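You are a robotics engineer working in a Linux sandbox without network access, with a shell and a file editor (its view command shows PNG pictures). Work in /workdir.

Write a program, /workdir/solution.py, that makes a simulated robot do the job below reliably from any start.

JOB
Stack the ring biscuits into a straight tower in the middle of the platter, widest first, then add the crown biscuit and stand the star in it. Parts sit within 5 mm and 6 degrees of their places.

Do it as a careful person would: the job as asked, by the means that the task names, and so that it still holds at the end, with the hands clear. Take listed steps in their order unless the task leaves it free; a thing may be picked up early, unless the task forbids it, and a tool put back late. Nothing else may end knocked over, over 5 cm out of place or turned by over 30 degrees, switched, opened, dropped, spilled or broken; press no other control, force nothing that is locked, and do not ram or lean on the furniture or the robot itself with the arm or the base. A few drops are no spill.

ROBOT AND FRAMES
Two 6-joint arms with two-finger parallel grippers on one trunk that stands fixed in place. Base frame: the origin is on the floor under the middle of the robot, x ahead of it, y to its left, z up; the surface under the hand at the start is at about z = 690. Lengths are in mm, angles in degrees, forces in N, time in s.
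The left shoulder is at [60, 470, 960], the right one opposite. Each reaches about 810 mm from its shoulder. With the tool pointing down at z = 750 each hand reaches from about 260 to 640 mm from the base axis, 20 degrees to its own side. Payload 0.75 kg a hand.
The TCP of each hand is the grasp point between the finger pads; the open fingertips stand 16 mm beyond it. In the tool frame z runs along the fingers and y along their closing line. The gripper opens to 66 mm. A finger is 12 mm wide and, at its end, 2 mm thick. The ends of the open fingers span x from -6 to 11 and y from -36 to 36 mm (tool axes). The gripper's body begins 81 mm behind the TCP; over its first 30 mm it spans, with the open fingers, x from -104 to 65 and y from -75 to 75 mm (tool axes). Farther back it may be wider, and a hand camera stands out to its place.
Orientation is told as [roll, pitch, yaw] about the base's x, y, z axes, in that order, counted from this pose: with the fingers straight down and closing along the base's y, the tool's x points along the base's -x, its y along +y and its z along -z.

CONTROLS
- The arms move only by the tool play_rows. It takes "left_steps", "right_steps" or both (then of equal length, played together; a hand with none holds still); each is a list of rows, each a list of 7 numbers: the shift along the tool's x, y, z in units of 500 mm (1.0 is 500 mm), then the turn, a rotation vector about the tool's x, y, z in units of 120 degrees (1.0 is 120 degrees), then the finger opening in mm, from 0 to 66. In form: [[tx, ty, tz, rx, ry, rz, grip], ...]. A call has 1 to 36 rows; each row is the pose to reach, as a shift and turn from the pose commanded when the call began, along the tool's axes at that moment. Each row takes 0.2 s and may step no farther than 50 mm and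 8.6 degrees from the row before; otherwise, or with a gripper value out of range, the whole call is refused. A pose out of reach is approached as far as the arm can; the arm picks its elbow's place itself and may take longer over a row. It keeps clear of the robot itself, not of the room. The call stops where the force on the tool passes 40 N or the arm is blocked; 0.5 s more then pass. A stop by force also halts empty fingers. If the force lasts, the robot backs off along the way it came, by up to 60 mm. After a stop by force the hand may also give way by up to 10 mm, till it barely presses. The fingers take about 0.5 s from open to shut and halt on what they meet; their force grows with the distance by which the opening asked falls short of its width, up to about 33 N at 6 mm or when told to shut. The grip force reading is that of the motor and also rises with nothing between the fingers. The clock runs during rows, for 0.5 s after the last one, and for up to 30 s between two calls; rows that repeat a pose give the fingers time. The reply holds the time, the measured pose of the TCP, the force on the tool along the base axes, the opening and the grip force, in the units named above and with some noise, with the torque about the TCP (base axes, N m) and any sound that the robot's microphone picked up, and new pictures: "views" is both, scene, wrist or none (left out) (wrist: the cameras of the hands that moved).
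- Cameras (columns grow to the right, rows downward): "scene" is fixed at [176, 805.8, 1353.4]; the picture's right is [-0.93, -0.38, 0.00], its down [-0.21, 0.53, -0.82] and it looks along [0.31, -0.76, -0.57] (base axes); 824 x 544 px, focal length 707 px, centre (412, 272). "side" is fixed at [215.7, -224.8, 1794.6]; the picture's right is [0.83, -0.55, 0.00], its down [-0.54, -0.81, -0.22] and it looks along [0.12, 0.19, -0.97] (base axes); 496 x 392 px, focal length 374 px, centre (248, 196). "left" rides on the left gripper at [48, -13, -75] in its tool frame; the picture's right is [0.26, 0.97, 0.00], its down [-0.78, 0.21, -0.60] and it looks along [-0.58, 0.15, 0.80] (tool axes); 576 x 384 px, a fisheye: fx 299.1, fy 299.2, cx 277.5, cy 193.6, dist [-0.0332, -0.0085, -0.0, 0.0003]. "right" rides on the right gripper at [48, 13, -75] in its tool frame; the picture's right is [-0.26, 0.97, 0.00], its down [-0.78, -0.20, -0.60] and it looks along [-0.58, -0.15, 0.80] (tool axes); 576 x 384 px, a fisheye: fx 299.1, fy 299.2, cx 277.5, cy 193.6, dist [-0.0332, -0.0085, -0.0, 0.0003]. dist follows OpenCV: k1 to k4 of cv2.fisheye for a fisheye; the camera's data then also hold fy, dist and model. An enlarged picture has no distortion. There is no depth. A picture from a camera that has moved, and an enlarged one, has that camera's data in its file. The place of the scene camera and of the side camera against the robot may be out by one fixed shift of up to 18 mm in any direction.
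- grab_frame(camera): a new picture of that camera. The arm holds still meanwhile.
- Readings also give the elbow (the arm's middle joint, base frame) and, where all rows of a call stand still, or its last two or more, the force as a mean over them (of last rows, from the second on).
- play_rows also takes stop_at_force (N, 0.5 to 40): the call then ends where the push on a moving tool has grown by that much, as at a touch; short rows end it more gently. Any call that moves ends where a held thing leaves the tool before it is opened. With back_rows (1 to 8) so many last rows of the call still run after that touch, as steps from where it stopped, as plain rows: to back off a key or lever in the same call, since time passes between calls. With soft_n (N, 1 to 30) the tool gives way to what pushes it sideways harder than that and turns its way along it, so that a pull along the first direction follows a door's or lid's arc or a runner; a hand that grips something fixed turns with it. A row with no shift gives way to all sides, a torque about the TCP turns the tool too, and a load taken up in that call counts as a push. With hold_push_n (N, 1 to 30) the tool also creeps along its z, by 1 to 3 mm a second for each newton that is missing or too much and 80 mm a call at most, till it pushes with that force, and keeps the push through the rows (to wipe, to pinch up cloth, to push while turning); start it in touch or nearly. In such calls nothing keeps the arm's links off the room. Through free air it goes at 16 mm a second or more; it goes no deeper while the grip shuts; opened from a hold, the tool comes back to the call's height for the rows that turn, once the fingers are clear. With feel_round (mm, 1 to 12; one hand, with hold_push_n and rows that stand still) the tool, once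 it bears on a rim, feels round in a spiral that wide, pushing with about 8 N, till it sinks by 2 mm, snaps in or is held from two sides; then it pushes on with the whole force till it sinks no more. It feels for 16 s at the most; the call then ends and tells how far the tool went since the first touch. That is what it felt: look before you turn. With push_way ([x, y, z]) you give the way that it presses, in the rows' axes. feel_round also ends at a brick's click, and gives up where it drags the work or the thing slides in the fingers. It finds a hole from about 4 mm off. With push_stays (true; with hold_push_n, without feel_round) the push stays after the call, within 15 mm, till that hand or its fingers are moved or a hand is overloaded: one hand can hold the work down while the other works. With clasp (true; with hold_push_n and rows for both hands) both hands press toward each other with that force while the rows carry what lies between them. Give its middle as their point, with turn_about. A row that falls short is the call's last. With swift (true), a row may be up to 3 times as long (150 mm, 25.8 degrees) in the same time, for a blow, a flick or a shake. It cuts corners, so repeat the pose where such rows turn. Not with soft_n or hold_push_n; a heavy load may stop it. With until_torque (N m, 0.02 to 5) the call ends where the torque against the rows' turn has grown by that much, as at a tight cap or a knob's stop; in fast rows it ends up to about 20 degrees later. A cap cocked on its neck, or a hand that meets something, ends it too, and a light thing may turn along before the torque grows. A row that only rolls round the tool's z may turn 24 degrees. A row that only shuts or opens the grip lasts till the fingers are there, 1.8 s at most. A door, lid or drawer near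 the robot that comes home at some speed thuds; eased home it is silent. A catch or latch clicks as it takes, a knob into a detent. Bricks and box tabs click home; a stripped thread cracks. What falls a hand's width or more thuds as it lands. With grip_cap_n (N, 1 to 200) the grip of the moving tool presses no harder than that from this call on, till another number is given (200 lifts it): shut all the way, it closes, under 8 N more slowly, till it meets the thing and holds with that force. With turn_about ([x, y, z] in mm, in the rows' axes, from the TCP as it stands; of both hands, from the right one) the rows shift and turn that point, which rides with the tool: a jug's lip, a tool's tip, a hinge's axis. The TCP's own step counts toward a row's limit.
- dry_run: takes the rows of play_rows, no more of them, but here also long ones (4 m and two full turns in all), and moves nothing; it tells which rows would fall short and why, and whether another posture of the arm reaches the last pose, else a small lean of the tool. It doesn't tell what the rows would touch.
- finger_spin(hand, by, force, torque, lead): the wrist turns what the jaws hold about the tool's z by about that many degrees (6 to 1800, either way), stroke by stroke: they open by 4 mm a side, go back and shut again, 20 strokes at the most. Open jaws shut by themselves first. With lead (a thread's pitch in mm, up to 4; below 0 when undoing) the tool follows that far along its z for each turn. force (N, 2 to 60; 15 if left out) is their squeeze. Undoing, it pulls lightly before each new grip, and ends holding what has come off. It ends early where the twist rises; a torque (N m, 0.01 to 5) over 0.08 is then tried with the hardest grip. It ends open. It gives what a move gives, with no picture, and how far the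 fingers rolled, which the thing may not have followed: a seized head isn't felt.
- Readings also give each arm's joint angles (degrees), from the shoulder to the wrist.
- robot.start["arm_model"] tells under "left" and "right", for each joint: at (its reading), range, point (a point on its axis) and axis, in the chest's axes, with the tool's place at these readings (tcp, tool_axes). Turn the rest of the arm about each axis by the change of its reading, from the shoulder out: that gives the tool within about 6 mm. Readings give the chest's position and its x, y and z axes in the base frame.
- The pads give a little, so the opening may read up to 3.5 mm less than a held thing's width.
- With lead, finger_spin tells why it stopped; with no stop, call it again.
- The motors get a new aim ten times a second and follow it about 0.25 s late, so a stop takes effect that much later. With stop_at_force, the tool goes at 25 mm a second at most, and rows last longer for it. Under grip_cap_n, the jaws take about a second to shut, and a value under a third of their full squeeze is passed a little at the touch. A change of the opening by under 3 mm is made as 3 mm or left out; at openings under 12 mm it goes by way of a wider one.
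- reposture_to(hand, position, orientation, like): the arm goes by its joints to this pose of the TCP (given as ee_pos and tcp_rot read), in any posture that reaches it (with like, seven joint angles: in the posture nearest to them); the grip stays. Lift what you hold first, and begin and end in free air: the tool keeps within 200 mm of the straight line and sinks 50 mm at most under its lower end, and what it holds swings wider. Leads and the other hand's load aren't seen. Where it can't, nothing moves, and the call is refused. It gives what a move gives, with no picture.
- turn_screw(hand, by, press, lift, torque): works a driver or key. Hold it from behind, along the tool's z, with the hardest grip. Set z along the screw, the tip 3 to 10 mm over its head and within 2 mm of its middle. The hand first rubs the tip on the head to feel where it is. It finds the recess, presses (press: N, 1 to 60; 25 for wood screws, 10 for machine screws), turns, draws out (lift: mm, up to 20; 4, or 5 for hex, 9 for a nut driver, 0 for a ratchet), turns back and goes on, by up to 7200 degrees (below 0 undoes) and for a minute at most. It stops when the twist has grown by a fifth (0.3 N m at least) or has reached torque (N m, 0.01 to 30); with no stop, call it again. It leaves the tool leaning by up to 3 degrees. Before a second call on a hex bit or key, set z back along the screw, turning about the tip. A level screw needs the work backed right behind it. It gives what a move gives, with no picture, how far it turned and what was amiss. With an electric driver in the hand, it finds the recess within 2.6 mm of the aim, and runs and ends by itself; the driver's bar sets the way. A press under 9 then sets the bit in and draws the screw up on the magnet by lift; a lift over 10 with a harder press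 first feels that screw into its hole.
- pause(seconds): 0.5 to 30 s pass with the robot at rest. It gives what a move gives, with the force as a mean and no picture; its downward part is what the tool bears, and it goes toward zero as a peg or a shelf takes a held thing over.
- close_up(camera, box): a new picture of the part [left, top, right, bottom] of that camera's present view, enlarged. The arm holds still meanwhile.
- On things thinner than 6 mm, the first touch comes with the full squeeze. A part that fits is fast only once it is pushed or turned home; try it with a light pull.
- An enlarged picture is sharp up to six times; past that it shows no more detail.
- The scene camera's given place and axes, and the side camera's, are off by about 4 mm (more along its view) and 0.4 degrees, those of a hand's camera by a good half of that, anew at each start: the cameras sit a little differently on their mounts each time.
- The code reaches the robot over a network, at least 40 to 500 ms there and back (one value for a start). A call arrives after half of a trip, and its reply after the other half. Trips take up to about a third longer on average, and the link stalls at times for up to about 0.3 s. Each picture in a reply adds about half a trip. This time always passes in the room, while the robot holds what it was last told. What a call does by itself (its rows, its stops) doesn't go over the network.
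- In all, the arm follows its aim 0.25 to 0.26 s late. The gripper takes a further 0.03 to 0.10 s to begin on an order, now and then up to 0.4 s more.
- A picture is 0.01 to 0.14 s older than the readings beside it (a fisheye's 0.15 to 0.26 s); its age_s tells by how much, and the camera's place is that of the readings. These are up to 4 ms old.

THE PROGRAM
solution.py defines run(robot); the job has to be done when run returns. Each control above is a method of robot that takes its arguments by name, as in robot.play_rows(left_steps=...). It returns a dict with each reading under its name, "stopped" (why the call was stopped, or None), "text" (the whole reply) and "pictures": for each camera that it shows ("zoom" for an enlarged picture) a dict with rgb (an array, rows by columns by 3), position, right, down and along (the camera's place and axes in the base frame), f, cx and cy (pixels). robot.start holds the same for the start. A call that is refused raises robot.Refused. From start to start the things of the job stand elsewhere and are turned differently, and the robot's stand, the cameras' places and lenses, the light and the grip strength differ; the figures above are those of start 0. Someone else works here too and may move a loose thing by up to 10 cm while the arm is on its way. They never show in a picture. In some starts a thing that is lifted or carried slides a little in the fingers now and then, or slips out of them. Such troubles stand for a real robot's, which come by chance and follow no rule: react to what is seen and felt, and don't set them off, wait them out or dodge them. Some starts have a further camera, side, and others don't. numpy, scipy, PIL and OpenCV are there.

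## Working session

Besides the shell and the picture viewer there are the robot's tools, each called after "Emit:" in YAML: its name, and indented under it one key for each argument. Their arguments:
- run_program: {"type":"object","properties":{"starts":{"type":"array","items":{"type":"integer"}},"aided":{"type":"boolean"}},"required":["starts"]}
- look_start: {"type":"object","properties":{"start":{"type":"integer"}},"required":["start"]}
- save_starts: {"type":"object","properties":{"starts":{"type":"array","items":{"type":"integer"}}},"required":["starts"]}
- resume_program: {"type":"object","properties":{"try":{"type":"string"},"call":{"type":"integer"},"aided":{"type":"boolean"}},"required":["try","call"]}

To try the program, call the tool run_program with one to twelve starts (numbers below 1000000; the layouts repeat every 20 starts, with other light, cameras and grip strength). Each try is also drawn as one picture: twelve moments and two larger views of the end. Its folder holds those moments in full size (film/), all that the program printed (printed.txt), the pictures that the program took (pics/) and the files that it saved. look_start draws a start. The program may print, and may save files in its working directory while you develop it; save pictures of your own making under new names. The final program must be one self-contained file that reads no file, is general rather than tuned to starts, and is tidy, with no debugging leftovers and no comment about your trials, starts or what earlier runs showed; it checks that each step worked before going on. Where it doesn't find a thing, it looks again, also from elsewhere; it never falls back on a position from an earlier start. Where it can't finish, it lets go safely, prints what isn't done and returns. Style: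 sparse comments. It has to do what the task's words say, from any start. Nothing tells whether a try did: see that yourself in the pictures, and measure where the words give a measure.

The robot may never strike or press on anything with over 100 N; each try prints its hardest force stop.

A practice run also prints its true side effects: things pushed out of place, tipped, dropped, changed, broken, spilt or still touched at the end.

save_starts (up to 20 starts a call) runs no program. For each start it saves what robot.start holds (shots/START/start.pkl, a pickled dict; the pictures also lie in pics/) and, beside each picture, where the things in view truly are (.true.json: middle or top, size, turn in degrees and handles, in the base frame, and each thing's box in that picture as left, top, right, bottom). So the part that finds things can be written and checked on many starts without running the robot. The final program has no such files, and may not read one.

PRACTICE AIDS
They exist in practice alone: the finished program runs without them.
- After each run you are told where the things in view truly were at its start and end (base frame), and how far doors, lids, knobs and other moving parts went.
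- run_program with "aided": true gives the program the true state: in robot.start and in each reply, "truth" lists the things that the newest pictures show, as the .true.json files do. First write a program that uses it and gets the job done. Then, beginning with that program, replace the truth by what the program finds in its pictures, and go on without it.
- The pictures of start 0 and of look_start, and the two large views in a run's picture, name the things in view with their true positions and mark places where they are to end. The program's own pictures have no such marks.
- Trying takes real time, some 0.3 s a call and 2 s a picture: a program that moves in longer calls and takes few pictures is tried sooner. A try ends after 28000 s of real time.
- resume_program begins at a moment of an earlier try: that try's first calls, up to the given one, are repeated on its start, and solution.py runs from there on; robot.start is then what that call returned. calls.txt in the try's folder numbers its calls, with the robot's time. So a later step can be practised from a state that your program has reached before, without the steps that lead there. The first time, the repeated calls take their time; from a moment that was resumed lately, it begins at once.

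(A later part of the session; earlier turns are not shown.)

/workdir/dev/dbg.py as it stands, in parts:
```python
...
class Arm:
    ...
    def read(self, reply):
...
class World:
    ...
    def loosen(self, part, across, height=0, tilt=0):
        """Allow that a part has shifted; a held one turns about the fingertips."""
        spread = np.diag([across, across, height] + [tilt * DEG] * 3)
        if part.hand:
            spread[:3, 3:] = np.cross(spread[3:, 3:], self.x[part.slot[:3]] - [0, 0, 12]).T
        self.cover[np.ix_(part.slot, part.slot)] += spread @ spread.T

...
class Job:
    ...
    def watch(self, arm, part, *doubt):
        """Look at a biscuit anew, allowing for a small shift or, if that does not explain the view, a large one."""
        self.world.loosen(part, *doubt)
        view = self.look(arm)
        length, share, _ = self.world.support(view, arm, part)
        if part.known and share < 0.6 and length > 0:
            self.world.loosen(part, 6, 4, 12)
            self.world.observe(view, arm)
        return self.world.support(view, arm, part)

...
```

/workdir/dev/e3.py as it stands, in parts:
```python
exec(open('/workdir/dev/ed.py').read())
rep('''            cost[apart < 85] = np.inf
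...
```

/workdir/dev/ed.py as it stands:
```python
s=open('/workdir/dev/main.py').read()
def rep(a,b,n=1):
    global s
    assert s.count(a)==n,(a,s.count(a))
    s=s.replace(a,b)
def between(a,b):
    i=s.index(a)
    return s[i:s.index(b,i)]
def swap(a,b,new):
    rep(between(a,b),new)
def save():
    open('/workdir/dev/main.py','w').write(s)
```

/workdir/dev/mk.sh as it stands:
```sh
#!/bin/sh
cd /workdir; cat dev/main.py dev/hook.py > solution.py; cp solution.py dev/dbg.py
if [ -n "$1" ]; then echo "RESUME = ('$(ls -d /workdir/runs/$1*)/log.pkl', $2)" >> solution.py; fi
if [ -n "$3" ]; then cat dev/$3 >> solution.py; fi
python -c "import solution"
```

Emit:
run_program:
  starts: [24,26,28,31,38]
  aided: true

```text
start 24: the program ran to its end; ended at 1744 s after 840 calls; force stops 0; side effects: none; picture: runs/041_start24/film.png
truly, at the start (base frame, mm): ring biscuit middle [459.0, 130.0, 708.0], turned -90.0 degrees; ring biscuit middle [314.0, -260.0, 708.0], turned -50.0 degrees; ring biscuit middle [474.0, -250.0, 708.0], turned -10.0 degrees; ring biscuit middle [387.0, 300.0, 708.0], turned -30.0 degrees; ring biscuit middle [469.0, -395.0, 708.0], turned 70.0 degrees; ring biscuit middle [544.0, 315.0, 708.0], turned 160.0 degrees; ring biscuit middle [309.0, 135.0, 708.0], turned 150.0 degrees; ring biscuit middle [254.0, -95.0, 708.0], turned -170.0 degrees; ring biscuit middle [259.0, 20.0, 708.0], turned -130.0 degrees; ring biscuit middle [249.0, -370.0, 708.0], turned -90.0 degrees; ring biscuit middle [224.0, 210.0, 708.0], turned -50.0 degrees; crown biscuit middle [224.0, -185.0, 711.0], turned -90.0 degrees; sugar star middle [329.0, -430.0, 737.0], turned -90.0 degrees; cake platter middle [409.0, -60.0,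 708.0], turned -90.0 degrees; long blue board middle [359.0, -60.0, 712.0], turned -90.0 degrees; tower leaflet middle [671.0, -59.0, 823.0], turned -91.0 degrees
truly, at the end (base frame, mm): ring biscuit middle [409.0, -60.0, 720.0], turned -140.0 degrees; ring biscuit middle [408.0, -59.0, 733.0], turned -10.0 degrees; ring biscuit middle [408.0, -60.0, 746.0], turned 26.0 degrees; ring biscuit middle [409.0, -60.0, 759.0], turned -139.0 degrees; ring biscuit middle [408.0, -60.0, 772.0], turned 99.0 degrees; ring biscuit middle [410.0, -61.0, 785.0], turned 81.0 degrees; ring biscuit middle [408.0, -61.0, 798.0], turned 27.0 degrees; ring biscuit middle [408.0, -61.0, 811.0], turned 161.0 degrees; ring biscuit middle [410.0, -60.0, 824.0], turned 150.0 degrees; ring biscuit middle [409.0, -61.0, 837.0], turned -139.0 degrees; ring biscuit middle [410.0, -62.0, 850.0], turned 110.0 degrees; crown biscuit middle [410.0, -61.0, 865.0], turned 170.0 degrees; sugar star middle [409.0, -61.0, 878.0], turned 90.0 degrees; cooling rack middle [470.0, 700.0, 699.0], turned -92.0 degrees; floured tray middle [464.0, -713.0, 707.0], turned -93.0 degrees
[ 49    89s] TROUBLE test drop
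[140   261s] TROUBLE test drop
[242   467s] TROUBLE test drop
[314   612s] TROUBLE test drop
[411   812s] TROUBLE test drop
[427   847s] TROUBLE ring 9 has moved
[443   887s] TROUBLE ring 9 has moved
[557  1139s] TROUBLE test drop
[632  1302s] TROUBLE test drop
[840  1744s] END cpu 168

start 26: the program ran to its end; ended at 1422 s after 728 calls; force stops 0; side effects: none; picture: runs/041_start26/film.png
truly, at the start (base frame, mm): ring biscuit middle [509.0, 130.0, 708.0], turned -90.0 degrees; ring biscuit middle [364.0, -260.0, 708.0], turned -50.0 degrees; ring biscuit middle [524.0, -250.0, 708.0], turned -10.0 degrees; ring biscuit middle [374.0, 275.0, 708.0], turned 30.0 degrees; ring biscuit middle [519.0, -395.0, 708.0], turned 70.0 degrees; ring biscuit middle [592.0, 288.0, 708.0], turned -72.0 degrees; ring biscuit middle [359.0, 135.0, 708.0], turned 150.0 degrees; ring biscuit middle [304.0, -95.0, 708.0], turned -170.0 degrees; ring biscuit middle [309.0, 20.0, 708.0], turned -130.0 degrees; ring biscuit middle [299.0, -370.0, 708.0], turned -90.0 degrees; ring biscuit middle [274.0, 210.0, 708.0], turned -50.0 degrees; crown biscuit middle [274.0, -185.0, 711.0], turned -90.0 degrees; sugar star middle [379.0, -430.0, 737.0], turned -90.0 degrees; long blue board middle [409.0, -60.0, 712.0], turned -90.0 degrees; cake platter middle [459.0, -60.0, 708.0], turned -90.0 degrees; tower leaflet middle [714.0, -33.0, 823.0], turned -89.0 degrees
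truly, at the end (base frame, mm): ring biscuit middle [458.0, -61.0, 720.0], turned -46.0 degrees; ring biscuit middle [459.0, -60.0, 733.0], turned -13.0 degrees; ring biscuit middle [459.0, -60.0, 746.0], turned 76.0 degrees; ring biscuit middle [458.0, -61.0, 759.0], turned 109.0 degrees; ring biscuit middle [458.0, -61.0, 772.0], turned 106.0 degrees; ring biscuit middle [458.0, -59.0, 785.0], turned -74.0 degrees; ring biscuit middle [459.0, -59.0, 798.0], turned 2.0 degrees; ring biscuit middle [458.0, -61.0, 811.0], turned 170.0 degrees; ring biscuit middle [459.0, -60.0, 824.0], turned -130.0 degrees; ring biscuit middle [460.0, -61.0, 837.0], turned -149.0 degrees; ring biscuit middle [460.0, -60.0, 850.0], turned 49.0 degrees; crown biscuit middle [459.0, -60.0, 865.0], turned -141.0 degrees; sugar star middle [459.0, -60.0, 878.0], turned -90.0 degrees; cooling rack middle [520.0, 700.0, 699.0], turned -92.0 degrees; floured tray middle [506.0, -729.0, 707.0], turned -91.0 degrees
[ 49    85s] TROUBLE test drop
[141   249s] TROUBLE test drop
[247   454s] TROUBLE test drop
[318   592s] TROUBLE test drop
[334   624s] TROUBLE ring 7 has moved
[431   812s] TROUBLE test drop
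[447   845s] TROUBLE ring 9 has moved
[562  1074s] TROUBLE test drop
[639  1244s] TROUBLE test drop
[728  1422s] END cpu 98

start 28: the program ran to its end; ended at 1708 s after 741 calls; force stops 0; side effects: none; picture: runs/041_start28/film.png
truly, at the start (base frame, mm): ring biscuit middle [609.0, 180.0, 708.0], turned -90.0 degrees; ring biscuit middle [464.0, -210.0, 708.0], turned -50.0 degrees; ring biscuit middle [624.0, -200.0, 708.0], turned -10.0 degrees; ring biscuit middle [474.0, 325.0, 708.0], turned 30.0 degrees; ring biscuit middle [619.0, -345.0, 708.0], turned 70.0 degrees; ring biscuit middle [664.0, 368.0, 708.0], turned -176.0 degrees; ring biscuit middle [459.0, 185.0, 708.0], turned 150.0 degrees; ring biscuit middle [404.0, -45.0, 708.0], turned -170.0 degrees; ring biscuit middle [409.0, 70.0, 708.0], turned -130.0 degrees; ring biscuit middle [399.0, -320.0, 708.0], turned -90.0 degrees; ring biscuit middle [374.0, 260.0, 708.0], turned -50.0 degrees; crown biscuit middle [374.0, -135.0, 711.0], turned -90.0 degrees; sugar star middle [479.0, -380.0, 737.0], turned -90.0 degrees; long blue board middle [509.0, -10.0, 712.0], turned -90.0 degrees; cake platter middle [559.0, -10.0, 708.0], turned -90.0 degrees
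truly, at the end (base frame, mm): ring biscuit middle [559.0, -10.0, 720.0], turned -89.0 degrees; ring biscuit middle [558.0, -10.0, 733.0], turned -109.0 degrees; ring biscuit middle [560.0, -12.0, 746.0], turned 120.0 degrees; ring biscuit middle [558.0, -10.0, 759.0], turned 97.0 degrees; ring biscuit middle [558.0, -10.0, 772.0], turned 45.0 degrees; ring biscuit middle [559.0, -11.0, 785.0], turned 107.0 degrees; ring biscuit middle [557.0, -9.0, 798.0], turned -83.0 degrees; ring biscuit middle [559.0, -10.0, 811.0], turned 173.0 degrees; ring biscuit middle [559.0, -10.0, 824.0], turned -115.0 degrees; ring biscuit middle [560.0, -11.0, 837.0], turned 42.0 degrees; ring biscuit middle [558.0, -10.0, 850.0], turned -158.0 degrees; crown biscuit middle [560.0, -10.0, 865.0], turned -155.0 degrees; sugar star middle [560.0, -10.0, 878.0], turned -89.0 degrees; floured tray middle [604.0, -667.0, 707.0], turned -92.0 degrees
[ 50   104s] TROUBLE test drop
[146   310s] TROUBLE test drop
[172   379s] TROUBLE the right arm stopped: stopped in row 14 (right hand): the held thing left the tool; the commanded pose is now the measured one
[263   584s] TROUBLE test drop
[331   740s] TROUBLE test drop
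[433   969s] TROUBLE test drop
[449  1005s] TROUBLE ring 9 has moved
[545  1239s] TROUBLE ring 11 was not held as planned
[579  1319s] TROUBLE test drop
[651  1496s] TROUBLE test drop
[741  1707s] END cpu 93

start 31: the program ran to its end; ended at 1813 s after 772 calls; force stops 0; side effects: none; picture: runs/041_start31/film.png
truly, at the start (base frame, mm): ring biscuit middle [509.0, 280.0, 708.0], turned -90.0 degrees; ring biscuit middle [364.0, -110.0, 708.0], turned -50.0 degrees; ring biscuit middle [524.0, -100.0, 708.0], turned -10.0 degrees; ring biscuit middle [374.0, 425.0, 708.0], turned 30.0 degrees; ring biscuit middle [519.0, -245.0, 708.0], turned 70.0 degrees; ring biscuit middle [606.0, 438.0, 707.0], turned -177.0 degrees; ring biscuit middle [359.0, 285.0, 708.0], turned 150.0 degrees; ring biscuit middle [304.0, 55.0, 708.0], turned -170.0 degrees; ring biscuit middle [309.0, 170.0, 708.0], turned -130.0 degrees; ring biscuit middle [299.0, -220.0, 708.0], turned -90.0 degrees; ring biscuit middle [274.0, 360.0, 708.0], turned -50.0 degrees; crown biscuit middle [274.0, -35.0, 711.0], turned -90.0 degrees; sugar star middle [379.0, -280.0, 737.0], turned -90.0 degrees; long blue board middle [409.0, 90.0, 712.0], turned -90.0 degrees; cake platter middle [459.0, 90.0, 708.0], turned -90.0 degrees
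truly, at the end (base frame, mm): ring biscuit middle [459.0, 91.0, 720.0], turned -111.0 degrees; ring biscuit middle [459.0, 90.0, 733.0], turned -70.0 degrees; ring biscuit middle [459.0, 91.0, 746.0], turned 73.0 degrees; ring biscuit middle [460.0, 89.0, 759.0], turned 20.0 degrees; ring biscuit middle [459.0, 90.0, 772.0], turned 110.0 degrees; ring biscuit middle [458.0, 91.0, 785.0], turned -173.0 degrees; ring biscuit middle [459.0, 91.0, 798.0], turned -34.0 degrees; ring biscuit middle [460.0, 88.0, 811.0], turned -148.0 degrees; ring biscuit middle [459.0, 88.0, 824.0], turned -111.0 degrees; ring biscuit middle [459.0, 89.0, 837.0], turned 38.0 degrees; ring biscuit middle [459.0, 90.0, 850.0], turned -160.0 degrees; crown biscuit middle [458.0, 92.0, 865.0], turned -63.0 degrees; sugar star middle [459.0, 92.0, 878.0], turned -89.0 degrees; floured tray middle [514.0, -562.0, 707.0], turned -93.0 degrees
[ 49   107s] TROUBLE test drop
[141   311s] TROUBLE test drop
[240   537s] TROUBLE test drop
[352   822s] TROUBLE the fingers did not get round ring 6
[387   890s] TROUBLE test drop
[498  1163s] TROUBLE test drop
[615  1443s] TROUBLE test drop
[681  1601s] TROUBLE test drop
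[772  1813s] END cpu 116

start 38: the program ran to its end; ended at 1535 s after 706 calls; force stops 0; side effects: none; picture: runs/041_start38/film.png
truly, at the start (base frame, mm): ring biscuit middle [559.0, 280.0, 708.0], turned -90.0 degrees; ring biscuit middle [414.0, -110.0, 708.0], turned -50.0 degrees; ring biscuit middle [574.0, -100.0, 708.0], turned -10.0 degrees; ring biscuit middle [398.0, 493.0, 708.0], turned 150.0 degrees; ring biscuit middle [569.0, -245.0, 708.0], turned 70.0 degrees; ring biscuit middle [589.0, 506.0, 708.0], turned -129.0 degrees; ring biscuit middle [422.0, 279.0, 708.0], turned -94.0 degrees; ring biscuit middle [354.0, 55.0, 708.0], turned -170.0 degrees; ring biscuit middle [359.0, 170.0, 708.0], turned -130.0 degrees; ring biscuit middle [349.0, -220.0, 708.0], turned -90.0 degrees; ring biscuit middle [324.0, 360.0, 708.0], turned -50.0 degrees; crown biscuit middle [324.0, -35.0, 711.0], turned -90.0 degrees; sugar star middle [429.0, -280.0, 737.0], turned -90.0 degrees; long blue board middle [459.0, 90.0, 712.0], turned -90.0 degrees; cake platter middle [509.0, 90.0, 708.0], turned -90.0 degrees; tower leaflet middle [760.0, 90.0, 823.0], turned -90.0 degrees
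truly, at the end (base frame, mm): ring biscuit middle [509.0, 90.0, 720.0], turned -63.0 degrees; ring biscuit middle [508.0, 92.0, 733.0], turned -61.0 degrees; ring biscuit middle [510.0, 91.0, 746.0], turned 162.0 degrees; ring biscuit middle [509.0, 90.0, 759.0], turned 50.0 degrees; ring biscuit middle [511.0, 90.0, 772.0], turned 115.0 degrees; ring biscuit middle [509.0, 89.0, 785.0], turned -150.0 degrees; ring biscuit middle [509.0, 89.0, 798.0], turned 55.0 degrees; ring biscuit middle [509.0, 90.0, 811.0], turned -141.0 degrees; ring biscuit middle [509.0, 90.0, 824.0], turned -120.0 degrees; ring biscuit middle [509.0, 91.0, 837.0], turned 21.0 degrees; ring biscuit middle [510.0, 89.0, 850.0], turned -158.0 degrees; crown biscuit middle [509.0, 90.0, 865.0], turned -83.0 degrees; sugar star middle [509.0, 90.0, 878.0], turned -89.0 degrees; floured tray middle [565.0, -585.0, 707.0], turned -90.0 degrees
[ 49    98s] TROUBLE test drop
[ 62   123s] TROUBLE ring 1 has moved
[ 79   154s] TROUBLE ring 1 has slid in the fingers
[ 87   173s] TROUBLE ring 1 cannot be set down as it is held
[172   351s] TROUBLE test drop
[268   563s] TROUBLE test drop
[347   724s] TROUBLE test drop
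[442   946s] TROUBLE test drop
[554  1195s] TROUBLE test drop
[617  1334s] TROUBLE test drop
[706  1535s] END cpu 85
```

```bash
cd /workdir; cp dev/main.py dev/main_v10.py; cat dev/sum.py | head -30; python dev/sum.py 041; for s in 24 26 28 31 38; do tail -15 runs/041_start$s/dbg.txt | grep -oE "\], [0-9]+, \[" | tr -d '[], ' | tr '\n' ' '; echo; done; grep -B14 "ring 9 has moved" runs/041_start24/dbg.txt | grep -E "top |PLAN|watch|TROUBLE|\+ \['" | cut -c1-200
```

```text
import sys,glob,re,pickle,numpy as np
for run in sorted(sum([glob.glob('/workdir/runs/%s*'%a) for a in sys.argv[1:]],[])):
    L=open(run+'/dbg.txt').read().splitlines()
    seq=[]
    for l in L:
        m=re.search(r'(PLACED|TROUBLE|INSPECTED) ?(.*)',l)
        if m: seq.append({'PLACED':m[2].replace('ring ',''),'TROUBLE':'!'+l[1:4].strip(),'INSPECTED':'I'}[m[1]])
    print(run[14:],' '.join(seq))
    e=[l for l in L if 'est/true' in l]
    if e:
        v=np.array([[float(x) for x in (a+' '+b).split()] for a,b in re.findall(r'\[([^\]]*)\]/\[([^\]]*)\]',e[-1])]).reshape(-1,4)
        if len(v):print('   true off',np.round(np.hypot(v[:,2],v[:,3]),1),'est err max %.1f'%np.hypot(*(v[:,:2]-v[:,2:]).T).max())
    g=[l[1:4].strip()+re.search(r"- \[[^\]]*\]",l)[0] for l in L if re.search(r"look.*- \['",l)]
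    if g:print('   gone',*g)
041_start24 !49 1 I 1 2 !140 I 3 I 3 4 !242 I 5 6 !314 I 7 I 7 8 !411 I !427 I !443 I 9 I 9 10 11 !557 I I crown I !632 I star I star I
   true off [0.  1.4 1.  0.  1.  1.4 1.4 1.4 1.  1.  2.2 1.4 1. ] est err max 1.5
   gone 420- ['ring 9'] 427- ['ring 9'] 443- ['ring 9'] 456- ['ring 9']
041_start26 !49 1 I 1 2 !141 I 3 I 3 4 !247 I 5 6 !318 I !334 I 7 I 7 8 !431 I !447 I 9 I 9 10 11 !562 I I crown I !639 I star I
   true off [1.4 0.  0.  1.4 1.4 1.4 1.  1.4 0.  1.4 1.  0.  0. ] est err max 1.6
   gone 334- ['ring 7'] 440- ['ring 9'] 447- ['ring 9'] 460- ['ring 9']
041_start28 !50 1 I 1 2 !146 I !172 3 I 3 4 !263 I 5 6 !331 I 7 I 7 8 !433 I !449 I 9 I 9 10 !545 11 !579 I I crown I !651 I star I
   true off [0.  1.  2.2 1.  1.  1.  2.2 0.  0.  1.4 1.  1.  1. ] est err max 2.2
   gone 77- ['ring 6'] 442- ['ring 9'] 449- ['ring 9'] 460- ['ring 9']
041_start31 !49 1 I 1 2 !141 I 3 I 3 4 !240 I 5 6 !352 6 !387 I 7 I 7 8 !498 I 9 I 9 10 11 !615 I crown I !681 I star I
   true off [1.  0.  1.  1.4 0.  1.4 1.  2.2 2.  1.  0.  2.2 2. ] est err max 1.9
041_start38 !49 !62 !79 !87 1 I 1 2 !172 I 3 I 3 4 !268 I 5 6 !347 I I 7 8 !442 I 9 I 9 10 11 !554 I crown I !617 I star I
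   true off [0.  2.2 1.4 0.  2.  1.  1.  0.  0.  1.  1.4 0.  0. ] est err max 2.2
   gone 454- ['ring 9']
0 0 0 0 0 0 0 0 0 0 0 0 0 
0 0 0 0 0 0 0 0 0 0 0 0 0 
0 0 0 0 0 0 0 0 0 0 0 0 0 
0 0 0 0 0 0 0 0 0 0 0 0 0 
0 0 0 0 0 0 0 0 0 0 0 0 0 
[423   836s]   look left cam [ 0.   0.1  0.1 -0.  -0.   0.1] + ['ring 9'] - [] [] 
[425   841s]   top ring 8 -37 [0. 0.]
[425   841s] PLAN ring 9 0.0 left lean 10 aside -27 open 28 spin -70 to [320.   70.  708.5]
[427   847s]   watch ring 9 [51.8 20.9 38.9] [318.9 -14.9 708.5] [-0.1  0.1] true ([322.0, -6.0, 716.0], 13, -151.0)
[427   847s] TROUBLE ring 9 has moved
[440   875s]   top ring 8 -45 [0. 0.]
[440   875s] PLAN ring 9 0.0 left lean 10 aside -27 open 28 spin -70 to [320.   70.  708.5]
[443   887s]   watch ring 9 [51.7 21.5 38.9] [318.9 -15.  708.6] [-0.1  0.1] true ([322.0, -6.0, 716.0], 13, -151.0)
[443   887s] TROUBLE ring 9 has moved
```

```bash
cd /workdir; python - <<'EOF'
exec(open('/workdir/dev/ed.py').read())
rep('''        if part.known and share < 0.6 and length > 0:
            self.world.loosen(part, 6, 4, 12)
''', '''        if share < 0.6 and length > 0:
            part.known = True
            self.world.loosen(part, 6, 4, 12)
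''')
save()
EOF
sh dev/mk.sh
```

```text
(no output)
```

Emit:
run_program:
  starts: [120,123,125,127,128,133,135,136,137,138,139,141]

```text
start 120: the program ran to its end; ended at 649 s after 347 calls; force stops 0; side effects: none; picture: runs/042_start120/film.png
truly, at the start (base frame, mm): ring biscuit middle [559.0, 180.0, 708.0], turned -90.0 degrees; ring biscuit middle [414.0, -210.0, 708.0], turned -50.0 degrees; ring biscuit middle [574.0, -200.0, 708.0], turned -10.0 degrees; ring biscuit middle [424.0, 325.0, 708.0], turned 30.0 degrees; ring biscuit middle [569.0, -345.0, 708.0], turned 70.0 degrees; ring biscuit middle [599.0, 357.0, 708.0], turned 105.0 degrees; ring biscuit middle [409.0, 185.0, 708.0], turned 150.0 degrees; ring biscuit middle [354.0, -45.0, 708.0], turned -170.0 degrees; ring biscuit middle [359.0, 70.0, 708.0], turned -130.0 degrees; ring biscuit middle [349.0, -320.0, 708.0], turned -90.0 degrees; ring biscuit middle [324.0, 260.0, 708.0], turned -50.0 degrees; crown biscuit middle [324.0, -135.0, 711.0], turned -90.0 degrees; sugar star middle [429.0, -380.0, 737.0], turned -90.0 degrees; long blue board middle [459.0, -10.0, 712.0], turned -90.0 degrees; cake platter middle [509.0, -10.0, 708.0], turned -90.0 degrees; tower leaflet middle [769.0, -37.0, 823.0], turned -90.0 degrees
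truly, at the end (base frame, mm): ring biscuit middle [508.0, -10.0, 720.0], turned -71.0 degrees; ring biscuit middle [509.0, -11.0, 733.0], turned 19.0 degrees; ring biscuit middle [509.0, -11.0, 746.0], turned 20.0 degrees; ring biscuit middle [508.0, -9.0, 759.0], turned 89.0 degrees; ring biscuit middle [509.0, -10.0, 772.0], turned 136.0 degrees; ring biscuit middle [510.0, -11.0, 785.0], turned 115.0 degrees; ring biscuit middle [508.0, -9.0, 798.0], turned -151.0 degrees; ring biscuit middle [510.0, -11.0, 811.0], turned -168.0 degrees; ring biscuit middle [510.0, -11.0, 824.0], turned -120.0 degrees; ring biscuit middle [510.0, -11.0, 837.0], turned 29.0 degrees; ring biscuit middle [510.0, -10.0, 850.0], turned 39.0 degrees; crown biscuit middle [510.0, -11.0, 865.0], turned -69.0 degrees; sugar star middle [510.0, -11.0, 878.0], turned 89.0 degrees; floured tray middle [566.0, -675.0, 707.0], turned -90.0 degrees
[347   649s] END cpu 30

start 123: the program ran to its end; ended at 655 s after 342 calls; force stops 0; side effects: none; picture: runs/042_start123/film.png
truly, at the start (base frame, mm): ring biscuit middle [609.0, 180.0, 708.0], turned -90.0 degrees; ring biscuit middle [464.0, -210.0, 708.0], turned -50.0 degrees; ring biscuit middle [624.0, -200.0, 708.0], turned -10.0 degrees; ring biscuit middle [504.0, 341.0, 708.0], turned -27.0 degrees; ring biscuit middle [619.0, -345.0, 708.0], turned 70.0 degrees; ring biscuit middle [655.0, 371.0, 708.0], turned 25.0 degrees; ring biscuit middle [459.0, 185.0, 708.0], turned 150.0 degrees; ring biscuit middle [404.0, -45.0, 708.0], turned -170.0 degrees; ring biscuit middle [409.0, 70.0, 708.0], turned -130.0 degrees; ring biscuit middle [399.0, -320.0, 708.0], turned -90.0 degrees; ring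 biscuit middle [374.0, 260.0, 708.0], turned -50.0 degrees; crown biscuit middle [374.0, -135.0, 711.0], turned -90.0 degrees; sugar star middle [479.0, -380.0, 737.0], turned -90.0 degrees; long blue board middle [509.0, -10.0, 712.0], turned -90.0 degrees; cake platter middle [559.0, -10.0, 708.0], turned -90.0 degrees
truly, at the end (base frame, mm): ring biscuit middle [558.0, -10.0, 720.0], turned -61.0 degrees; ring biscuit middle [559.0, -10.0, 733.0], turned -99.0 degrees; ring biscuit middle [559.0, -10.0, 746.0], turned 39.0 degrees; ring biscuit middle [559.0, -9.0, 759.0], turned -145.0 degrees; ring biscuit middle [558.0, -11.0, 772.0], turned 52.0 degrees; ring biscuit middle [559.0, -10.0, 785.0], turned -52.0 degrees; ring biscuit middle [557.0, -11.0, 798.0], turned -132.0 degrees; ring biscuit middle [558.0, -11.0, 811.0], turned -122.0 degrees; ring biscuit middle [559.0, -10.0, 824.0], turned -119.0 degrees; ring biscuit middle [560.0, -10.0, 837.0], turned 38.0 degrees; ring biscuit middle [560.0, -10.0, 850.0], turned -159.0 degrees; crown biscuit middle [560.0, -12.0, 865.0], turned -70.0 degrees; sugar star middle [561.0, -11.0, 878.0], turned 88.0 degrees; floured tray middle [612.0, -678.0, 707.0], turned -89.0 degrees
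[198   377s] TROUBLE the fingers did not get round ring 9
[342   655s] END cpu 30

start 125: the program ran to its end; ended at 660 s after 345 calls; force stops 0; side effects: none; picture: runs/042_start125/film.png
truly, at the start (base frame, mm): ring biscuit middle [459.0, 230.0, 708.0], turned -90.0 degrees; ring biscuit middle [314.0, -160.0, 708.0], turned -50.0 degrees; ring biscuit middle [474.0, -150.0, 708.0], turned -10.0 degrees; ring biscuit middle [354.0, 404.0, 708.0], turned 87.0 degrees; ring biscuit middle [469.0, -295.0, 708.0], turned 70.0 degrees; ring biscuit middle [492.0, 458.0, 708.0], turned -88.0 degrees; ring biscuit middle [309.0, 235.0, 708.0], turned 150.0 degrees; ring biscuit middle [254.0, 5.0, 708.0], turned -170.0 degrees; ring biscuit middle [259.0, 120.0, 708.0], turned -130.0 degrees; ring biscuit middle [249.0, -270.0, 708.0], turned -90.0 degrees; ring biscuit middle [224.0, 310.0, 708.0], turned -50.0 degrees; crown biscuit middle [224.0, -85.0, 711.0], turned -90.0 degrees; sugar star middle [329.0, -330.0, 737.0], turned -90.0 degrees; cake platter middle [409.0, 40.0, 708.0], turned -90.0 degrees; long blue board middle [359.0, 40.0, 712.0], turned -90.0 degrees; tower leaflet middle [671.0, 77.0, 823.0], turned -90.0 degrees
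truly, at the end (base frame, mm): ring biscuit middle [409.0, 40.0, 720.0], turned -120.0 degrees; ring biscuit middle [408.0, 40.0, 733.0], turned -98.0 degrees; ring biscuit middle [409.0, 40.0, 746.0], turned -9.0 degrees; ring biscuit middle [410.0, 39.0, 759.0], turned 18.0 degrees; ring biscuit middle [409.0, 39.0, 772.0], turned 137.0 degrees; ring biscuit middle [410.0, 40.0, 785.0], turned -139.0 degrees; ring biscuit middle [407.0, 40.0, 798.0], turned 170.0 degrees; ring biscuit middle [408.0, 39.0, 811.0], turned -169.0 degrees; ring biscuit middle [409.0, 39.0, 824.0], turned -131.0 degrees; ring biscuit middle [409.0, 40.0, 837.0], turned 77.0 degrees; ring biscuit middle [409.0, 39.0, 850.0], turned 160.0 degrees; crown biscuit middle [410.0, 38.0, 865.0], turned 140.0 degrees; sugar star middle [410.0, 38.0, 878.0], turned 89.0 degrees; floured tray middle [467.0, -612.0, 707.0], turned -87.0 degrees
[345   660s] END cpu 29

start 127: the program ran to its end; ended at 808 s after 402 calls; force stops 0; side effects: none; picture: runs/042_start127/film.png
truly, at the start (base frame, mm): ring biscuit middle [509.0, 180.0, 708.0], turned -90.0 degrees; ring biscuit middle [364.0, -210.0, 708.0], turned -50.0 degrees; ring biscuit middle [524.0, -200.0, 708.0], turned -10.0 degrees; ring biscuit middle [374.0, 325.0, 708.0], turned 30.0 degrees; ring biscuit middle [519.0, -345.0, 708.0], turned 70.0 degrees; ring biscuit middle [546.0, 336.0, 708.0], turned -152.0 degrees; ring biscuit middle [359.0, 185.0, 708.0], turned 150.0 degrees; ring biscuit middle [304.0, -45.0, 708.0], turned -170.0 degrees; ring biscuit middle [309.0, 70.0, 708.0], turned -130.0 degrees; ring biscuit middle [299.0, -320.0, 708.0], turned -90.0 degrees; ring biscuit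 middle [274.0, 260.0, 708.0], turned -50.0 degrees; crown biscuit middle [274.0, -135.0, 711.0], turned -90.0 degrees; sugar star middle [379.0, -380.0, 737.0], turned -90.0 degrees; long blue board middle [409.0, -10.0, 712.0], turned -90.0 degrees; cake platter middle [459.0, -10.0, 708.0], turned -90.0 degrees; tower leaflet middle [710.0, -10.0, 823.0], turned -90.0 degrees
truly, at the end (base frame, mm): ring biscuit middle [459.0, -10.0, 720.0], turned -130.0 degrees; ring biscuit middle [460.0, -10.0, 733.0], turned -100.0 degrees; ring biscuit middle [460.0, -10.0, 746.0], turned 11.0 degrees; ring biscuit middle [458.0, -9.0, 759.0], turned -79.0 degrees; ring biscuit middle [459.0, -9.0, 772.0], turned 74.0 degrees; ring biscuit middle [458.0, -10.0, 785.0], turned 148.0 degrees; ring biscuit middle [460.0, -10.0, 798.0], turned 80.0 degrees; ring biscuit middle [459.0, -11.0, 811.0], turned 166.0 degrees; ring biscuit middle [459.0, -9.0, 824.0], turned -158.0 degrees; ring biscuit middle [459.0, -11.0, 837.0], turned 30.0 degrees; ring biscuit middle [462.0, -9.0, 850.0], turned 30.0 degrees; crown biscuit middle [461.0, -10.0, 865.0], turned -49.0 degrees; sugar star middle [461.0, -10.0, 878.0], turned 90.0 degrees; floured tray middle [513.0, -674.0, 707.0], turned -87.0 degrees; cooling rack middle [520.0, 750.0, 699.0], turned -92.0 degrees
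[ 81   159s] TROUBLE the fingers did not get round ring 3
[132   261s] TROUBLE the right arm stopped: stopped in row 8 (right hand): the held thing left the tool; the commanded pose is now the measured one
[290   591s] TROUBLE the fingers did not get round crown
[355   719s] TROUBLE the stem did not go in
[402   808s] END cpu 36

start 128: the program ran to its end; ended at 719 s after 364 calls; force stops 0; side effects: none; picture: runs/042_start128/film.png
truly, at the start (base frame, mm): ring biscuit middle [609.0, 180.0, 708.0], turned -90.0 degrees; ring biscuit middle [464.0, -210.0, 708.0], turned -50.0 degrees; ring biscuit middle [624.0, -200.0, 708.0], turned -10.0 degrees; ring biscuit middle [474.0, 325.0, 708.0], turned 30.0 degrees; ring biscuit middle [619.0, -345.0, 708.0], turned 70.0 degrees; ring biscuit middle [664.0, 368.0, 708.0], turned -176.0 degrees; ring biscuit middle [459.0, 185.0, 708.0], turned 150.0 degrees; ring biscuit middle [404.0, -45.0, 708.0], turned -170.0 degrees; ring biscuit middle [409.0, 70.0, 708.0], turned -130.0 degrees; ring biscuit middle [399.0, -320.0, 708.0], turned -90.0 degrees; ring biscuit middle [374.0, 260.0, 708.0], turned -50.0 degrees; crown biscuit middle [374.0, -135.0, 711.0], turned -90.0 degrees; sugar star middle [479.0, -380.0, 737.0], turned -90.0 degrees; long blue board middle [509.0, -10.0, 712.0], turned -90.0 degrees; cake platter middle [559.0, -10.0, 708.0], turned -90.0 degrees
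truly, at the end (base frame, mm): ring biscuit middle [558.0, -9.0, 720.0], turned -60.0 degrees; ring biscuit middle [558.0, -10.0, 733.0], turned -108.0 degrees; ring biscuit middle [559.0, -11.0, 746.0], turned 30.0 degrees; ring biscuit middle [559.0, -9.0, 759.0], turned -128.0 degrees; ring biscuit middle [558.0, -10.0, 772.0], turned 137.0 degrees; ring biscuit middle [559.0, -11.0, 785.0], turned 102.0 degrees; ring biscuit middle [559.0, -12.0, 798.0], turned -141.0 degrees; ring biscuit middle [559.0, -11.0, 811.0], turned -112.0 degrees; ring biscuit middle [560.0, -10.0, 824.0], turned -122.0 degrees; ring biscuit middle [561.0, -10.0, 837.0], turned 43.0 degrees; ring biscuit middle [557.0, -10.0, 850.0], turned -155.0 degrees; crown biscuit middle [560.0, -12.0, 865.0], turned 180.0 degrees; sugar star middle [560.0, -12.0, 878.0], turned 89.0 degrees; floured tray middle [604.0, -667.0, 707.0], turned -92.0 degrees
[230   440s] TROUBLE ring 11 has moved
[252   493s] TROUBLE ring 11 was not held as planned
[364   719s] END cpu 34

start 133: the program ran to its end; ended at 617 s after 328 calls; force stops 0; side effects: none; picture: runs/042_start133/film.png
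truly, at the start (base frame, mm): ring biscuit middle [509.0, 230.0, 708.0], turned -90.0 degrees; ring biscuit middle [364.0, -160.0, 708.0], turned -50.0 degrees; ring biscuit middle [524.0, -150.0, 708.0], turned -10.0 degrees; ring biscuit middle [374.0, 375.0, 708.0], turned 30.0 degrees; ring biscuit middle [519.0, -295.0, 708.0], turned 70.0 degrees; ring biscuit middle [575.0, 414.0, 708.0], turned -127.0 degrees; ring biscuit middle [359.0, 235.0, 708.0], turned 150.0 degrees; ring biscuit middle [304.0, 5.0, 708.0], turned -170.0 degrees; ring biscuit middle [309.0, 120.0, 708.0], turned -130.0 degrees; ring biscuit middle [299.0, -270.0, 708.0], turned -90.0 degrees; ring biscuit middle [274.0, 310.0, 708.0], turned -50.0 degrees; crown biscuit middle [274.0, -85.0, 711.0], turned -90.0 degrees; sugar star middle [379.0, -330.0, 737.0], turned -90.0 degrees; long blue board middle [409.0, 40.0, 712.0], turned -90.0 degrees; cake platter middle [459.0, 40.0, 708.0], turned -90.0 degrees
truly, at the end (base frame, mm): ring biscuit middle [459.0, 40.0, 720.0], turned -100.0 degrees; ring biscuit middle [459.0, 41.0, 733.0], turned -110.0 degrees; ring biscuit middle [460.0, 39.0, 746.0], turned 30.0 degrees; ring biscuit middle [458.0, 40.0, 759.0], turned -70.0 degrees; ring biscuit middle [459.0, 38.0, 772.0], turned 51.0 degrees; ring biscuit middle [458.0, 41.0, 785.0], turned 144.0 degrees; ring biscuit middle [459.0, 39.0, 798.0], turned 100.0 degrees; ring biscuit middle [458.0, 40.0, 811.0], turned -147.0 degrees; ring biscuit middle [459.0, 40.0, 824.0], turned -157.0 degrees; ring biscuit middle [460.0, 39.0, 837.0], turned 39.0 degrees; ring biscuit middle [459.0, 39.0, 850.0], turned 19.0 degrees; crown biscuit middle [459.0, 39.0, 865.0], turned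 -50.0 degrees; sugar star middle [459.0, 39.0, 878.0], turned 90.0 degrees; floured tray middle [504.0, -622.0, 707.0], turned -90.0 degrees
[328   617s] END cpu 29

start 135: the program ran to its end; ended at 810 s after 411 calls; force stops 0; side effects: none; picture: runs/042_start135/film.png
truly, at the start (base frame, mm): ring biscuit middle [559.0, 180.0, 708.0], turned -90.0 degrees; ring biscuit middle [414.0, -210.0, 708.0], turned -50.0 degrees; ring biscuit middle [574.0, -200.0, 708.0], turned -10.0 degrees; ring biscuit middle [424.0, 325.0, 708.0], turned 30.0 degrees; ring biscuit middle [569.0, -345.0, 708.0], turned 70.0 degrees; ring biscuit middle [643.0, 364.0, 708.0], turned 14.0 degrees; ring biscuit middle [409.0, 185.0, 708.0], turned 150.0 degrees; ring biscuit middle [354.0, -45.0, 708.0], turned -170.0 degrees; ring biscuit middle [359.0, 70.0, 708.0], turned -130.0 degrees; ring biscuit middle [349.0, -320.0, 708.0], turned -90.0 degrees; ring biscuit middle [324.0, 260.0, 708.0], turned -50.0 degrees; crown biscuit middle [324.0, -135.0, 711.0], turned -90.0 degrees; sugar star middle [429.0, -380.0, 737.0], turned -90.0 degrees; long blue board middle [459.0, -10.0, 712.0], turned -90.0 degrees; cake platter middle [509.0, -10.0, 708.0], turned -90.0 degrees; tower leaflet middle [763.0, 9.0, 823.0], turned -90.0 degrees
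truly, at the end (base frame, mm): ring biscuit middle [508.0, -11.0, 720.0], turned -72.0 degrees; ring biscuit middle [509.0, -11.0, 733.0], turned -110.0 degrees; ring biscuit middle [508.0, -9.0, 746.0], turned -9.0 degrees; ring biscuit middle [509.0, -9.0, 759.0], turned -80.0 degrees; ring biscuit middle [508.0, -10.0, 772.0], turned 72.0 degrees; ring biscuit middle [509.0, -9.0, 785.0], turned -56.0 degrees; ring biscuit middle [509.0, -10.0, 798.0], turned -146.0 degrees; ring biscuit middle [508.0, -10.0, 811.0], turned 156.0 degrees; ring biscuit middle [509.0, -10.0, 824.0], turned -136.0 degrees; ring biscuit middle [509.0, -10.0, 837.0], turned 29.0 degrees; ring biscuit middle [510.0, -11.0, 850.0], turned -158.0 degrees; crown biscuit middle [510.0, -10.0, 865.0], turned -70.0 degrees; sugar star middle [510.0, -10.0, 878.0], turned 89.0 degrees; floured tray middle [565.0, -664.0, 707.0], turned -90.0 degrees
[180   340s] TROUBLE the left arm stopped: stopped in row 9 (left hand): the held thing left the tool; the commanded pose is now the measured one
[228   442s] TROUBLE the right arm stopped: stopped in row 6 (right hand): the held thing left the tool; the commanded pose is now the measured one
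[411   810s] END cpu 44

start 136: the program ran to its end; ended at 872 s after 434 calls; force stops 0; side effects: none; picture: runs/042_start136/film.png
truly, at the start (base frame, mm): ring biscuit middle [609.0, 230.0, 708.0], turned -90.0 degrees; ring biscuit middle [464.0, -160.0, 708.0], turned -50.0 degrees; ring biscuit middle [624.0, -150.0, 708.0], turned -10.0 degrees; ring biscuit middle [474.0, 375.0, 708.0], turned 30.0 degrees; ring biscuit middle [619.0, -295.0, 708.0], turned 70.0 degrees; ring biscuit middle [641.0, 398.0, 708.0], turned -171.0 degrees; ring biscuit middle [459.0, 235.0, 708.0], turned 150.0 degrees; ring biscuit middle [404.0, 5.0, 708.0], turned -170.0 degrees; ring biscuit middle [409.0, 120.0, 708.0], turned -130.0 degrees; ring biscuit middle [399.0, -270.0, 708.0], turned -90.0 degrees; ring biscuit middle [374.0, 310.0, 708.0], turned -50.0 degrees; crown biscuit middle [374.0, -85.0, 711.0], turned -90.0 degrees; sugar star middle [479.0, -330.0, 737.0], turned -90.0 degrees; long blue board middle [509.0, 40.0, 712.0], turned -90.0 degrees; cake platter middle [559.0, 40.0, 708.0], turned -90.0 degrees
truly, at the end (base frame, mm): ring biscuit middle [558.0, 40.0, 720.0], turned -70.0 degrees; ring biscuit middle [559.0, 42.0, 733.0], turned -120.0 degrees; ring biscuit middle [560.0, 40.0, 746.0], turned 39.0 degrees; ring biscuit middle [559.0, 40.0, 759.0], turned 69.0 degrees; ring biscuit middle [557.0, 40.0, 772.0], turned 42.0 degrees; ring biscuit middle [558.0, 41.0, 785.0], turned -172.0 degrees; ring biscuit middle [558.0, 39.0, 798.0], turned -162.0 degrees; ring biscuit middle [559.0, 41.0, 811.0], turned 172.0 degrees; ring biscuit middle [559.0, 39.0, 824.0], turned -71.0 degrees; ring biscuit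 middle [560.0, 40.0, 837.0], turned 39.0 degrees; ring biscuit middle [559.0, 42.0, 850.0], turned 30.0 degrees; crown biscuit middle [561.0, 39.0, 865.0], turned -56.0 degrees; sugar star middle [561.0, 39.0, 878.0], turned 91.0 degrees; floured tray middle [608.0, -612.0, 707.0], turned -90.0 degrees
[320   666s] TROUBLE the stem did not go in
[351   716s] TROUBLE the stem did not go in
[434   872s] END cpu 41

start 137: the program ran to its end; ended at 751 s after 393 calls; force stops 0; side effects: none; picture: runs/042_start137/film.png
truly, at the start (base frame, mm): ring biscuit middle [509.0, 230.0, 708.0], turned -90.0 degrees; ring biscuit middle [364.0, -160.0, 708.0], turned -50.0 degrees; ring biscuit middle [524.0, -150.0, 708.0], turned -10.0 degrees; ring biscuit middle [374.0, 375.0, 708.0], turned 30.0 degrees; ring biscuit middle [519.0, -295.0, 708.0], turned 70.0 degrees; ring biscuit middle [541.0, 475.0, 706.0], turned 157.0 degrees; ring biscuit middle [359.0, 235.0, 708.0], turned 150.0 degrees; ring biscuit middle [304.0, 5.0, 708.0], turned -170.0 degrees; ring biscuit middle [309.0, 120.0, 708.0], turned -130.0 degrees; ring biscuit middle [299.0, -270.0, 708.0], turned -90.0 degrees; ring biscuit middle [274.0, 310.0, 708.0], turned -50.0 degrees; crown biscuit middle [274.0, -85.0, 711.0], turned -90.0 degrees; sugar star middle [379.0, -330.0, 737.0], turned -90.0 degrees; long blue board middle [409.0, 40.0, 712.0], turned -90.0 degrees; cake platter middle [459.0, 40.0, 708.0], turned -90.0 degrees; tower leaflet middle [712.0, 37.0, 823.0], turned -90.0 degrees
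truly, at the end (base frame, mm): ring biscuit middle [459.0, 40.0, 720.0], turned -100.0 degrees; ring biscuit middle [459.0, 41.0, 733.0], turned -108.0 degrees; ring biscuit middle [459.0, 40.0, 746.0], turned -17.0 degrees; ring biscuit middle [460.0, 40.0, 759.0], turned 61.0 degrees; ring biscuit middle [459.0, 39.0, 772.0], turned 148.0 degrees; ring biscuit middle [459.0, 40.0, 785.0], turned 70.0 degrees; ring biscuit middle [459.0, 39.0, 798.0], turned -169.0 degrees; ring biscuit middle [458.0, 39.0, 811.0], turned -160.0 degrees; ring biscuit middle [458.0, 39.0, 824.0], turned -93.0 degrees; ring biscuit middle [460.0, 39.0, 837.0], turned 27.0 degrees; ring biscuit middle [458.0, 39.0, 850.0], turned 11.0 degrees; crown biscuit middle [461.0, 41.0, 865.0], turned -29.0 degrees; sugar star middle [461.0, 41.0, 878.0], turned 90.0 degrees; floured tray middle [515.0, -635.0, 707.0], turned -90.0 degrees
[393   751s] END cpu 51

start 138: the program ran to its end; ended at 675 s after 352 calls; force stops 0; side effects: none; picture: runs/042_start138/film.png
truly, at the start (base frame, mm): ring biscuit middle [559.0, 280.0, 708.0], turned -90.0 degrees; ring biscuit middle [414.0, -110.0, 708.0], turned -50.0 degrees; ring biscuit middle [574.0, -100.0, 708.0], turned -10.0 degrees; ring biscuit middle [398.0, 493.0, 708.0], turned 150.0 degrees; ring biscuit middle [569.0, -245.0, 708.0], turned 70.0 degrees; ring biscuit middle [589.0, 506.0, 708.0], turned -129.0 degrees; ring biscuit middle [422.0, 279.0, 708.0], turned -94.0 degrees; ring biscuit middle [354.0, 55.0, 708.0], turned -170.0 degrees; ring biscuit middle [359.0, 170.0, 708.0], turned -130.0 degrees; ring biscuit middle [349.0, -220.0, 708.0], turned -90.0 degrees; ring biscuit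 middle [324.0, 360.0, 708.0], turned -50.0 degrees; crown biscuit middle [324.0, -35.0, 711.0], turned -90.0 degrees; sugar star middle [429.0, -280.0, 737.0], turned -90.0 degrees; long blue board middle [459.0, 90.0, 712.0], turned -90.0 degrees; cake platter middle [509.0, 90.0, 708.0], turned -90.0 degrees
truly, at the end (base frame, mm): ring biscuit middle [508.0, 91.0, 720.0], turned -101.0 degrees; ring biscuit middle [508.0, 90.0, 733.0], turned -62.0 degrees; ring biscuit middle [511.0, 90.0, 746.0], turned -40.0 degrees; ring biscuit middle [509.0, 89.0, 759.0], turned 50.0 degrees; ring biscuit middle [510.0, 89.0, 772.0], turned 21.0 degrees; ring biscuit middle [509.0, 90.0, 785.0], turned -151.0 degrees; ring biscuit middle [509.0, 89.0, 798.0], turned -143.0 degrees; ring biscuit middle [508.0, 89.0, 811.0], turned -141.0 degrees; ring biscuit middle [509.0, 89.0, 824.0], turned -81.0 degrees; ring biscuit middle [510.0, 89.0, 837.0], turned 36.0 degrees; ring biscuit middle [509.0, 90.0, 850.0], turned -158.0 degrees; crown biscuit middle [510.0, 89.0, 865.0], turned -70.0 degrees; sugar star middle [509.0, 89.0, 878.0], turned -92.0 degrees; floured tray middle [565.0, -585.0, 707.0], turned -90.0 degrees
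[ 84   157s] TROUBLE ring 3 has moved
[352   675s] END cpu 29

start 139: the program ran to its end; ended at 804 s after 408 calls; force stops 0; side effects: none; picture: runs/042_start139/film.png
truly, at the start (base frame, mm): ring biscuit middle [509.0, 230.0, 708.0], turned -90.0 degrees; ring biscuit middle [364.0, -160.0, 708.0], turned -50.0 degrees; ring biscuit middle [524.0, -150.0, 708.0], turned -10.0 degrees; ring biscuit middle [374.0, 375.0, 708.0], turned 30.0 degrees; ring biscuit middle [519.0, -295.0, 708.0], turned 70.0 degrees; ring biscuit middle [557.0, 394.0, 708.0], turned 54.0 degrees; ring biscuit middle [359.0, 235.0, 708.0], turned 150.0 degrees; ring biscuit middle [304.0, 5.0, 708.0], turned -170.0 degrees; ring biscuit middle [309.0, 120.0, 708.0], turned -130.0 degrees; ring biscuit middle [299.0, -270.0, 708.0], turned -90.0 degrees; ring biscuit middle [274.0, 310.0, 708.0], turned -50.0 degrees; crown biscuit middle [274.0, -85.0, 711.0], turned -90.0 degrees; sugar star middle [379.0, -330.0, 737.0], turned -90.0 degrees; long blue board middle [409.0, 40.0, 712.0], turned -90.0 degrees; cake platter middle [459.0, 40.0, 708.0], turned -90.0 degrees; tower leaflet middle [717.0, 38.0, 823.0], turned -90.0 degrees
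truly, at the end (base frame, mm): ring biscuit middle [459.0, 39.0, 720.0], turned -110.0 degrees; ring biscuit middle [458.0, 39.0, 733.0], turned -119.0 degrees; ring biscuit middle [460.0, 40.0, 746.0], turned -29.0 degrees; ring biscuit middle [460.0, 40.0, 759.0], turned -71.0 degrees; ring biscuit middle [460.0, 40.0, 772.0], turned 41.0 degrees; ring biscuit middle [458.0, 40.0, 785.0], turned 13.0 degrees; ring biscuit middle [459.0, 40.0, 798.0], turned 90.0 degrees; ring biscuit middle [460.0, 37.0, 811.0], turned -160.0 degrees; ring biscuit middle [460.0, 40.0, 824.0], turned -163.0 degrees; ring biscuit middle [461.0, 38.0, 837.0], turned 28.0 degrees; ring biscuit middle [460.0, 37.0, 850.0], turned 11.0 degrees; crown biscuit middle [461.0, 37.0, 865.0], turned -20.0 degrees; sugar star middle [461.0, 37.0, 878.0], turned 89.0 degrees; floured tray middle [506.0, -617.0, 707.0], turned -93.0 degrees
[ 83   154s] TROUBLE the right arm stopped: stopped in row 6 (right hand): the held thing left the tool; the commanded pose is now the measured one
[222   426s] TROUBLE the left arm stopped: stopped in row 5 (left hand): the held thing left the tool; the commanded pose is now the measured one
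[408   804s] END cpu 36

start 141: the program ran to its end; ended at 591 s after 341 calls; force stops 0; side effects: none; picture: runs/042_start141/film.png
truly, at the start (base frame, mm): ring biscuit middle [509.0, 230.0, 708.0], turned -90.0 degrees; ring biscuit middle [364.0, -160.0, 708.0], turned -50.0 degrees; ring biscuit middle [524.0, -150.0, 708.0], turned -10.0 degrees; ring biscuit middle [374.0, 375.0, 708.0], turned 30.0 degrees; ring biscuit middle [519.0, -295.0, 708.0], turned 70.0 degrees; ring biscuit middle [538.0, 441.0, 708.0], turned -153.0 degrees; ring biscuit middle [359.0, 235.0, 708.0], turned 150.0 degrees; ring biscuit middle [304.0, 5.0, 708.0], turned -170.0 degrees; ring biscuit middle [309.0, 120.0, 708.0], turned -130.0 degrees; ring biscuit middle [299.0, -270.0, 708.0], turned -90.0 degrees; ring biscuit middle [274.0, 310.0, 708.0], turned -50.0 degrees; crown biscuit middle [274.0, -85.0, 711.0], turned -90.0 degrees; sugar star middle [379.0, -330.0, 737.0], turned -90.0 degrees; cake platter middle [459.0, 40.0, 708.0], turned -90.0 degrees; long blue board middle [409.0, 40.0, 712.0], turned -90.0 degrees; tower leaflet middle [717.0, 45.0, 823.0], turned -89.0 degrees
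truly, at the end (base frame, mm): ring biscuit middle [459.0, 39.0, 720.0], turned -110.0 degrees; ring biscuit middle [459.0, 40.0, 733.0], turned -99.0 degrees; ring biscuit middle [459.0, 40.0, 746.0], turned -19.0 degrees; ring biscuit middle [459.0, 41.0, 759.0], turned 60.0 degrees; ring biscuit middle [458.0, 39.0, 772.0], turned 157.0 degrees; ring biscuit middle [459.0, 40.0, 785.0], turned 176.0 degrees; ring biscuit middle [458.0, 41.0, 798.0], turned 80.0 degrees; ring biscuit middle [459.0, 39.0, 811.0], turned -161.0 degrees; ring biscuit middle [458.0, 40.0, 824.0], turned -161.0 degrees; ring biscuit middle [459.0, 40.0, 837.0], turned 38.0 degrees; ring biscuit middle [460.0, 39.0, 850.0], turned 160.0 degrees; crown biscuit middle [458.0, 39.0, 865.0], turned -30.0 degrees; sugar star middle [459.0, 39.0, 878.0], turned 90.0 degrees; floured tray middle [508.0, -613.0, 707.0], turned -94.0 degrees
[341   591s] END cpu 29
```

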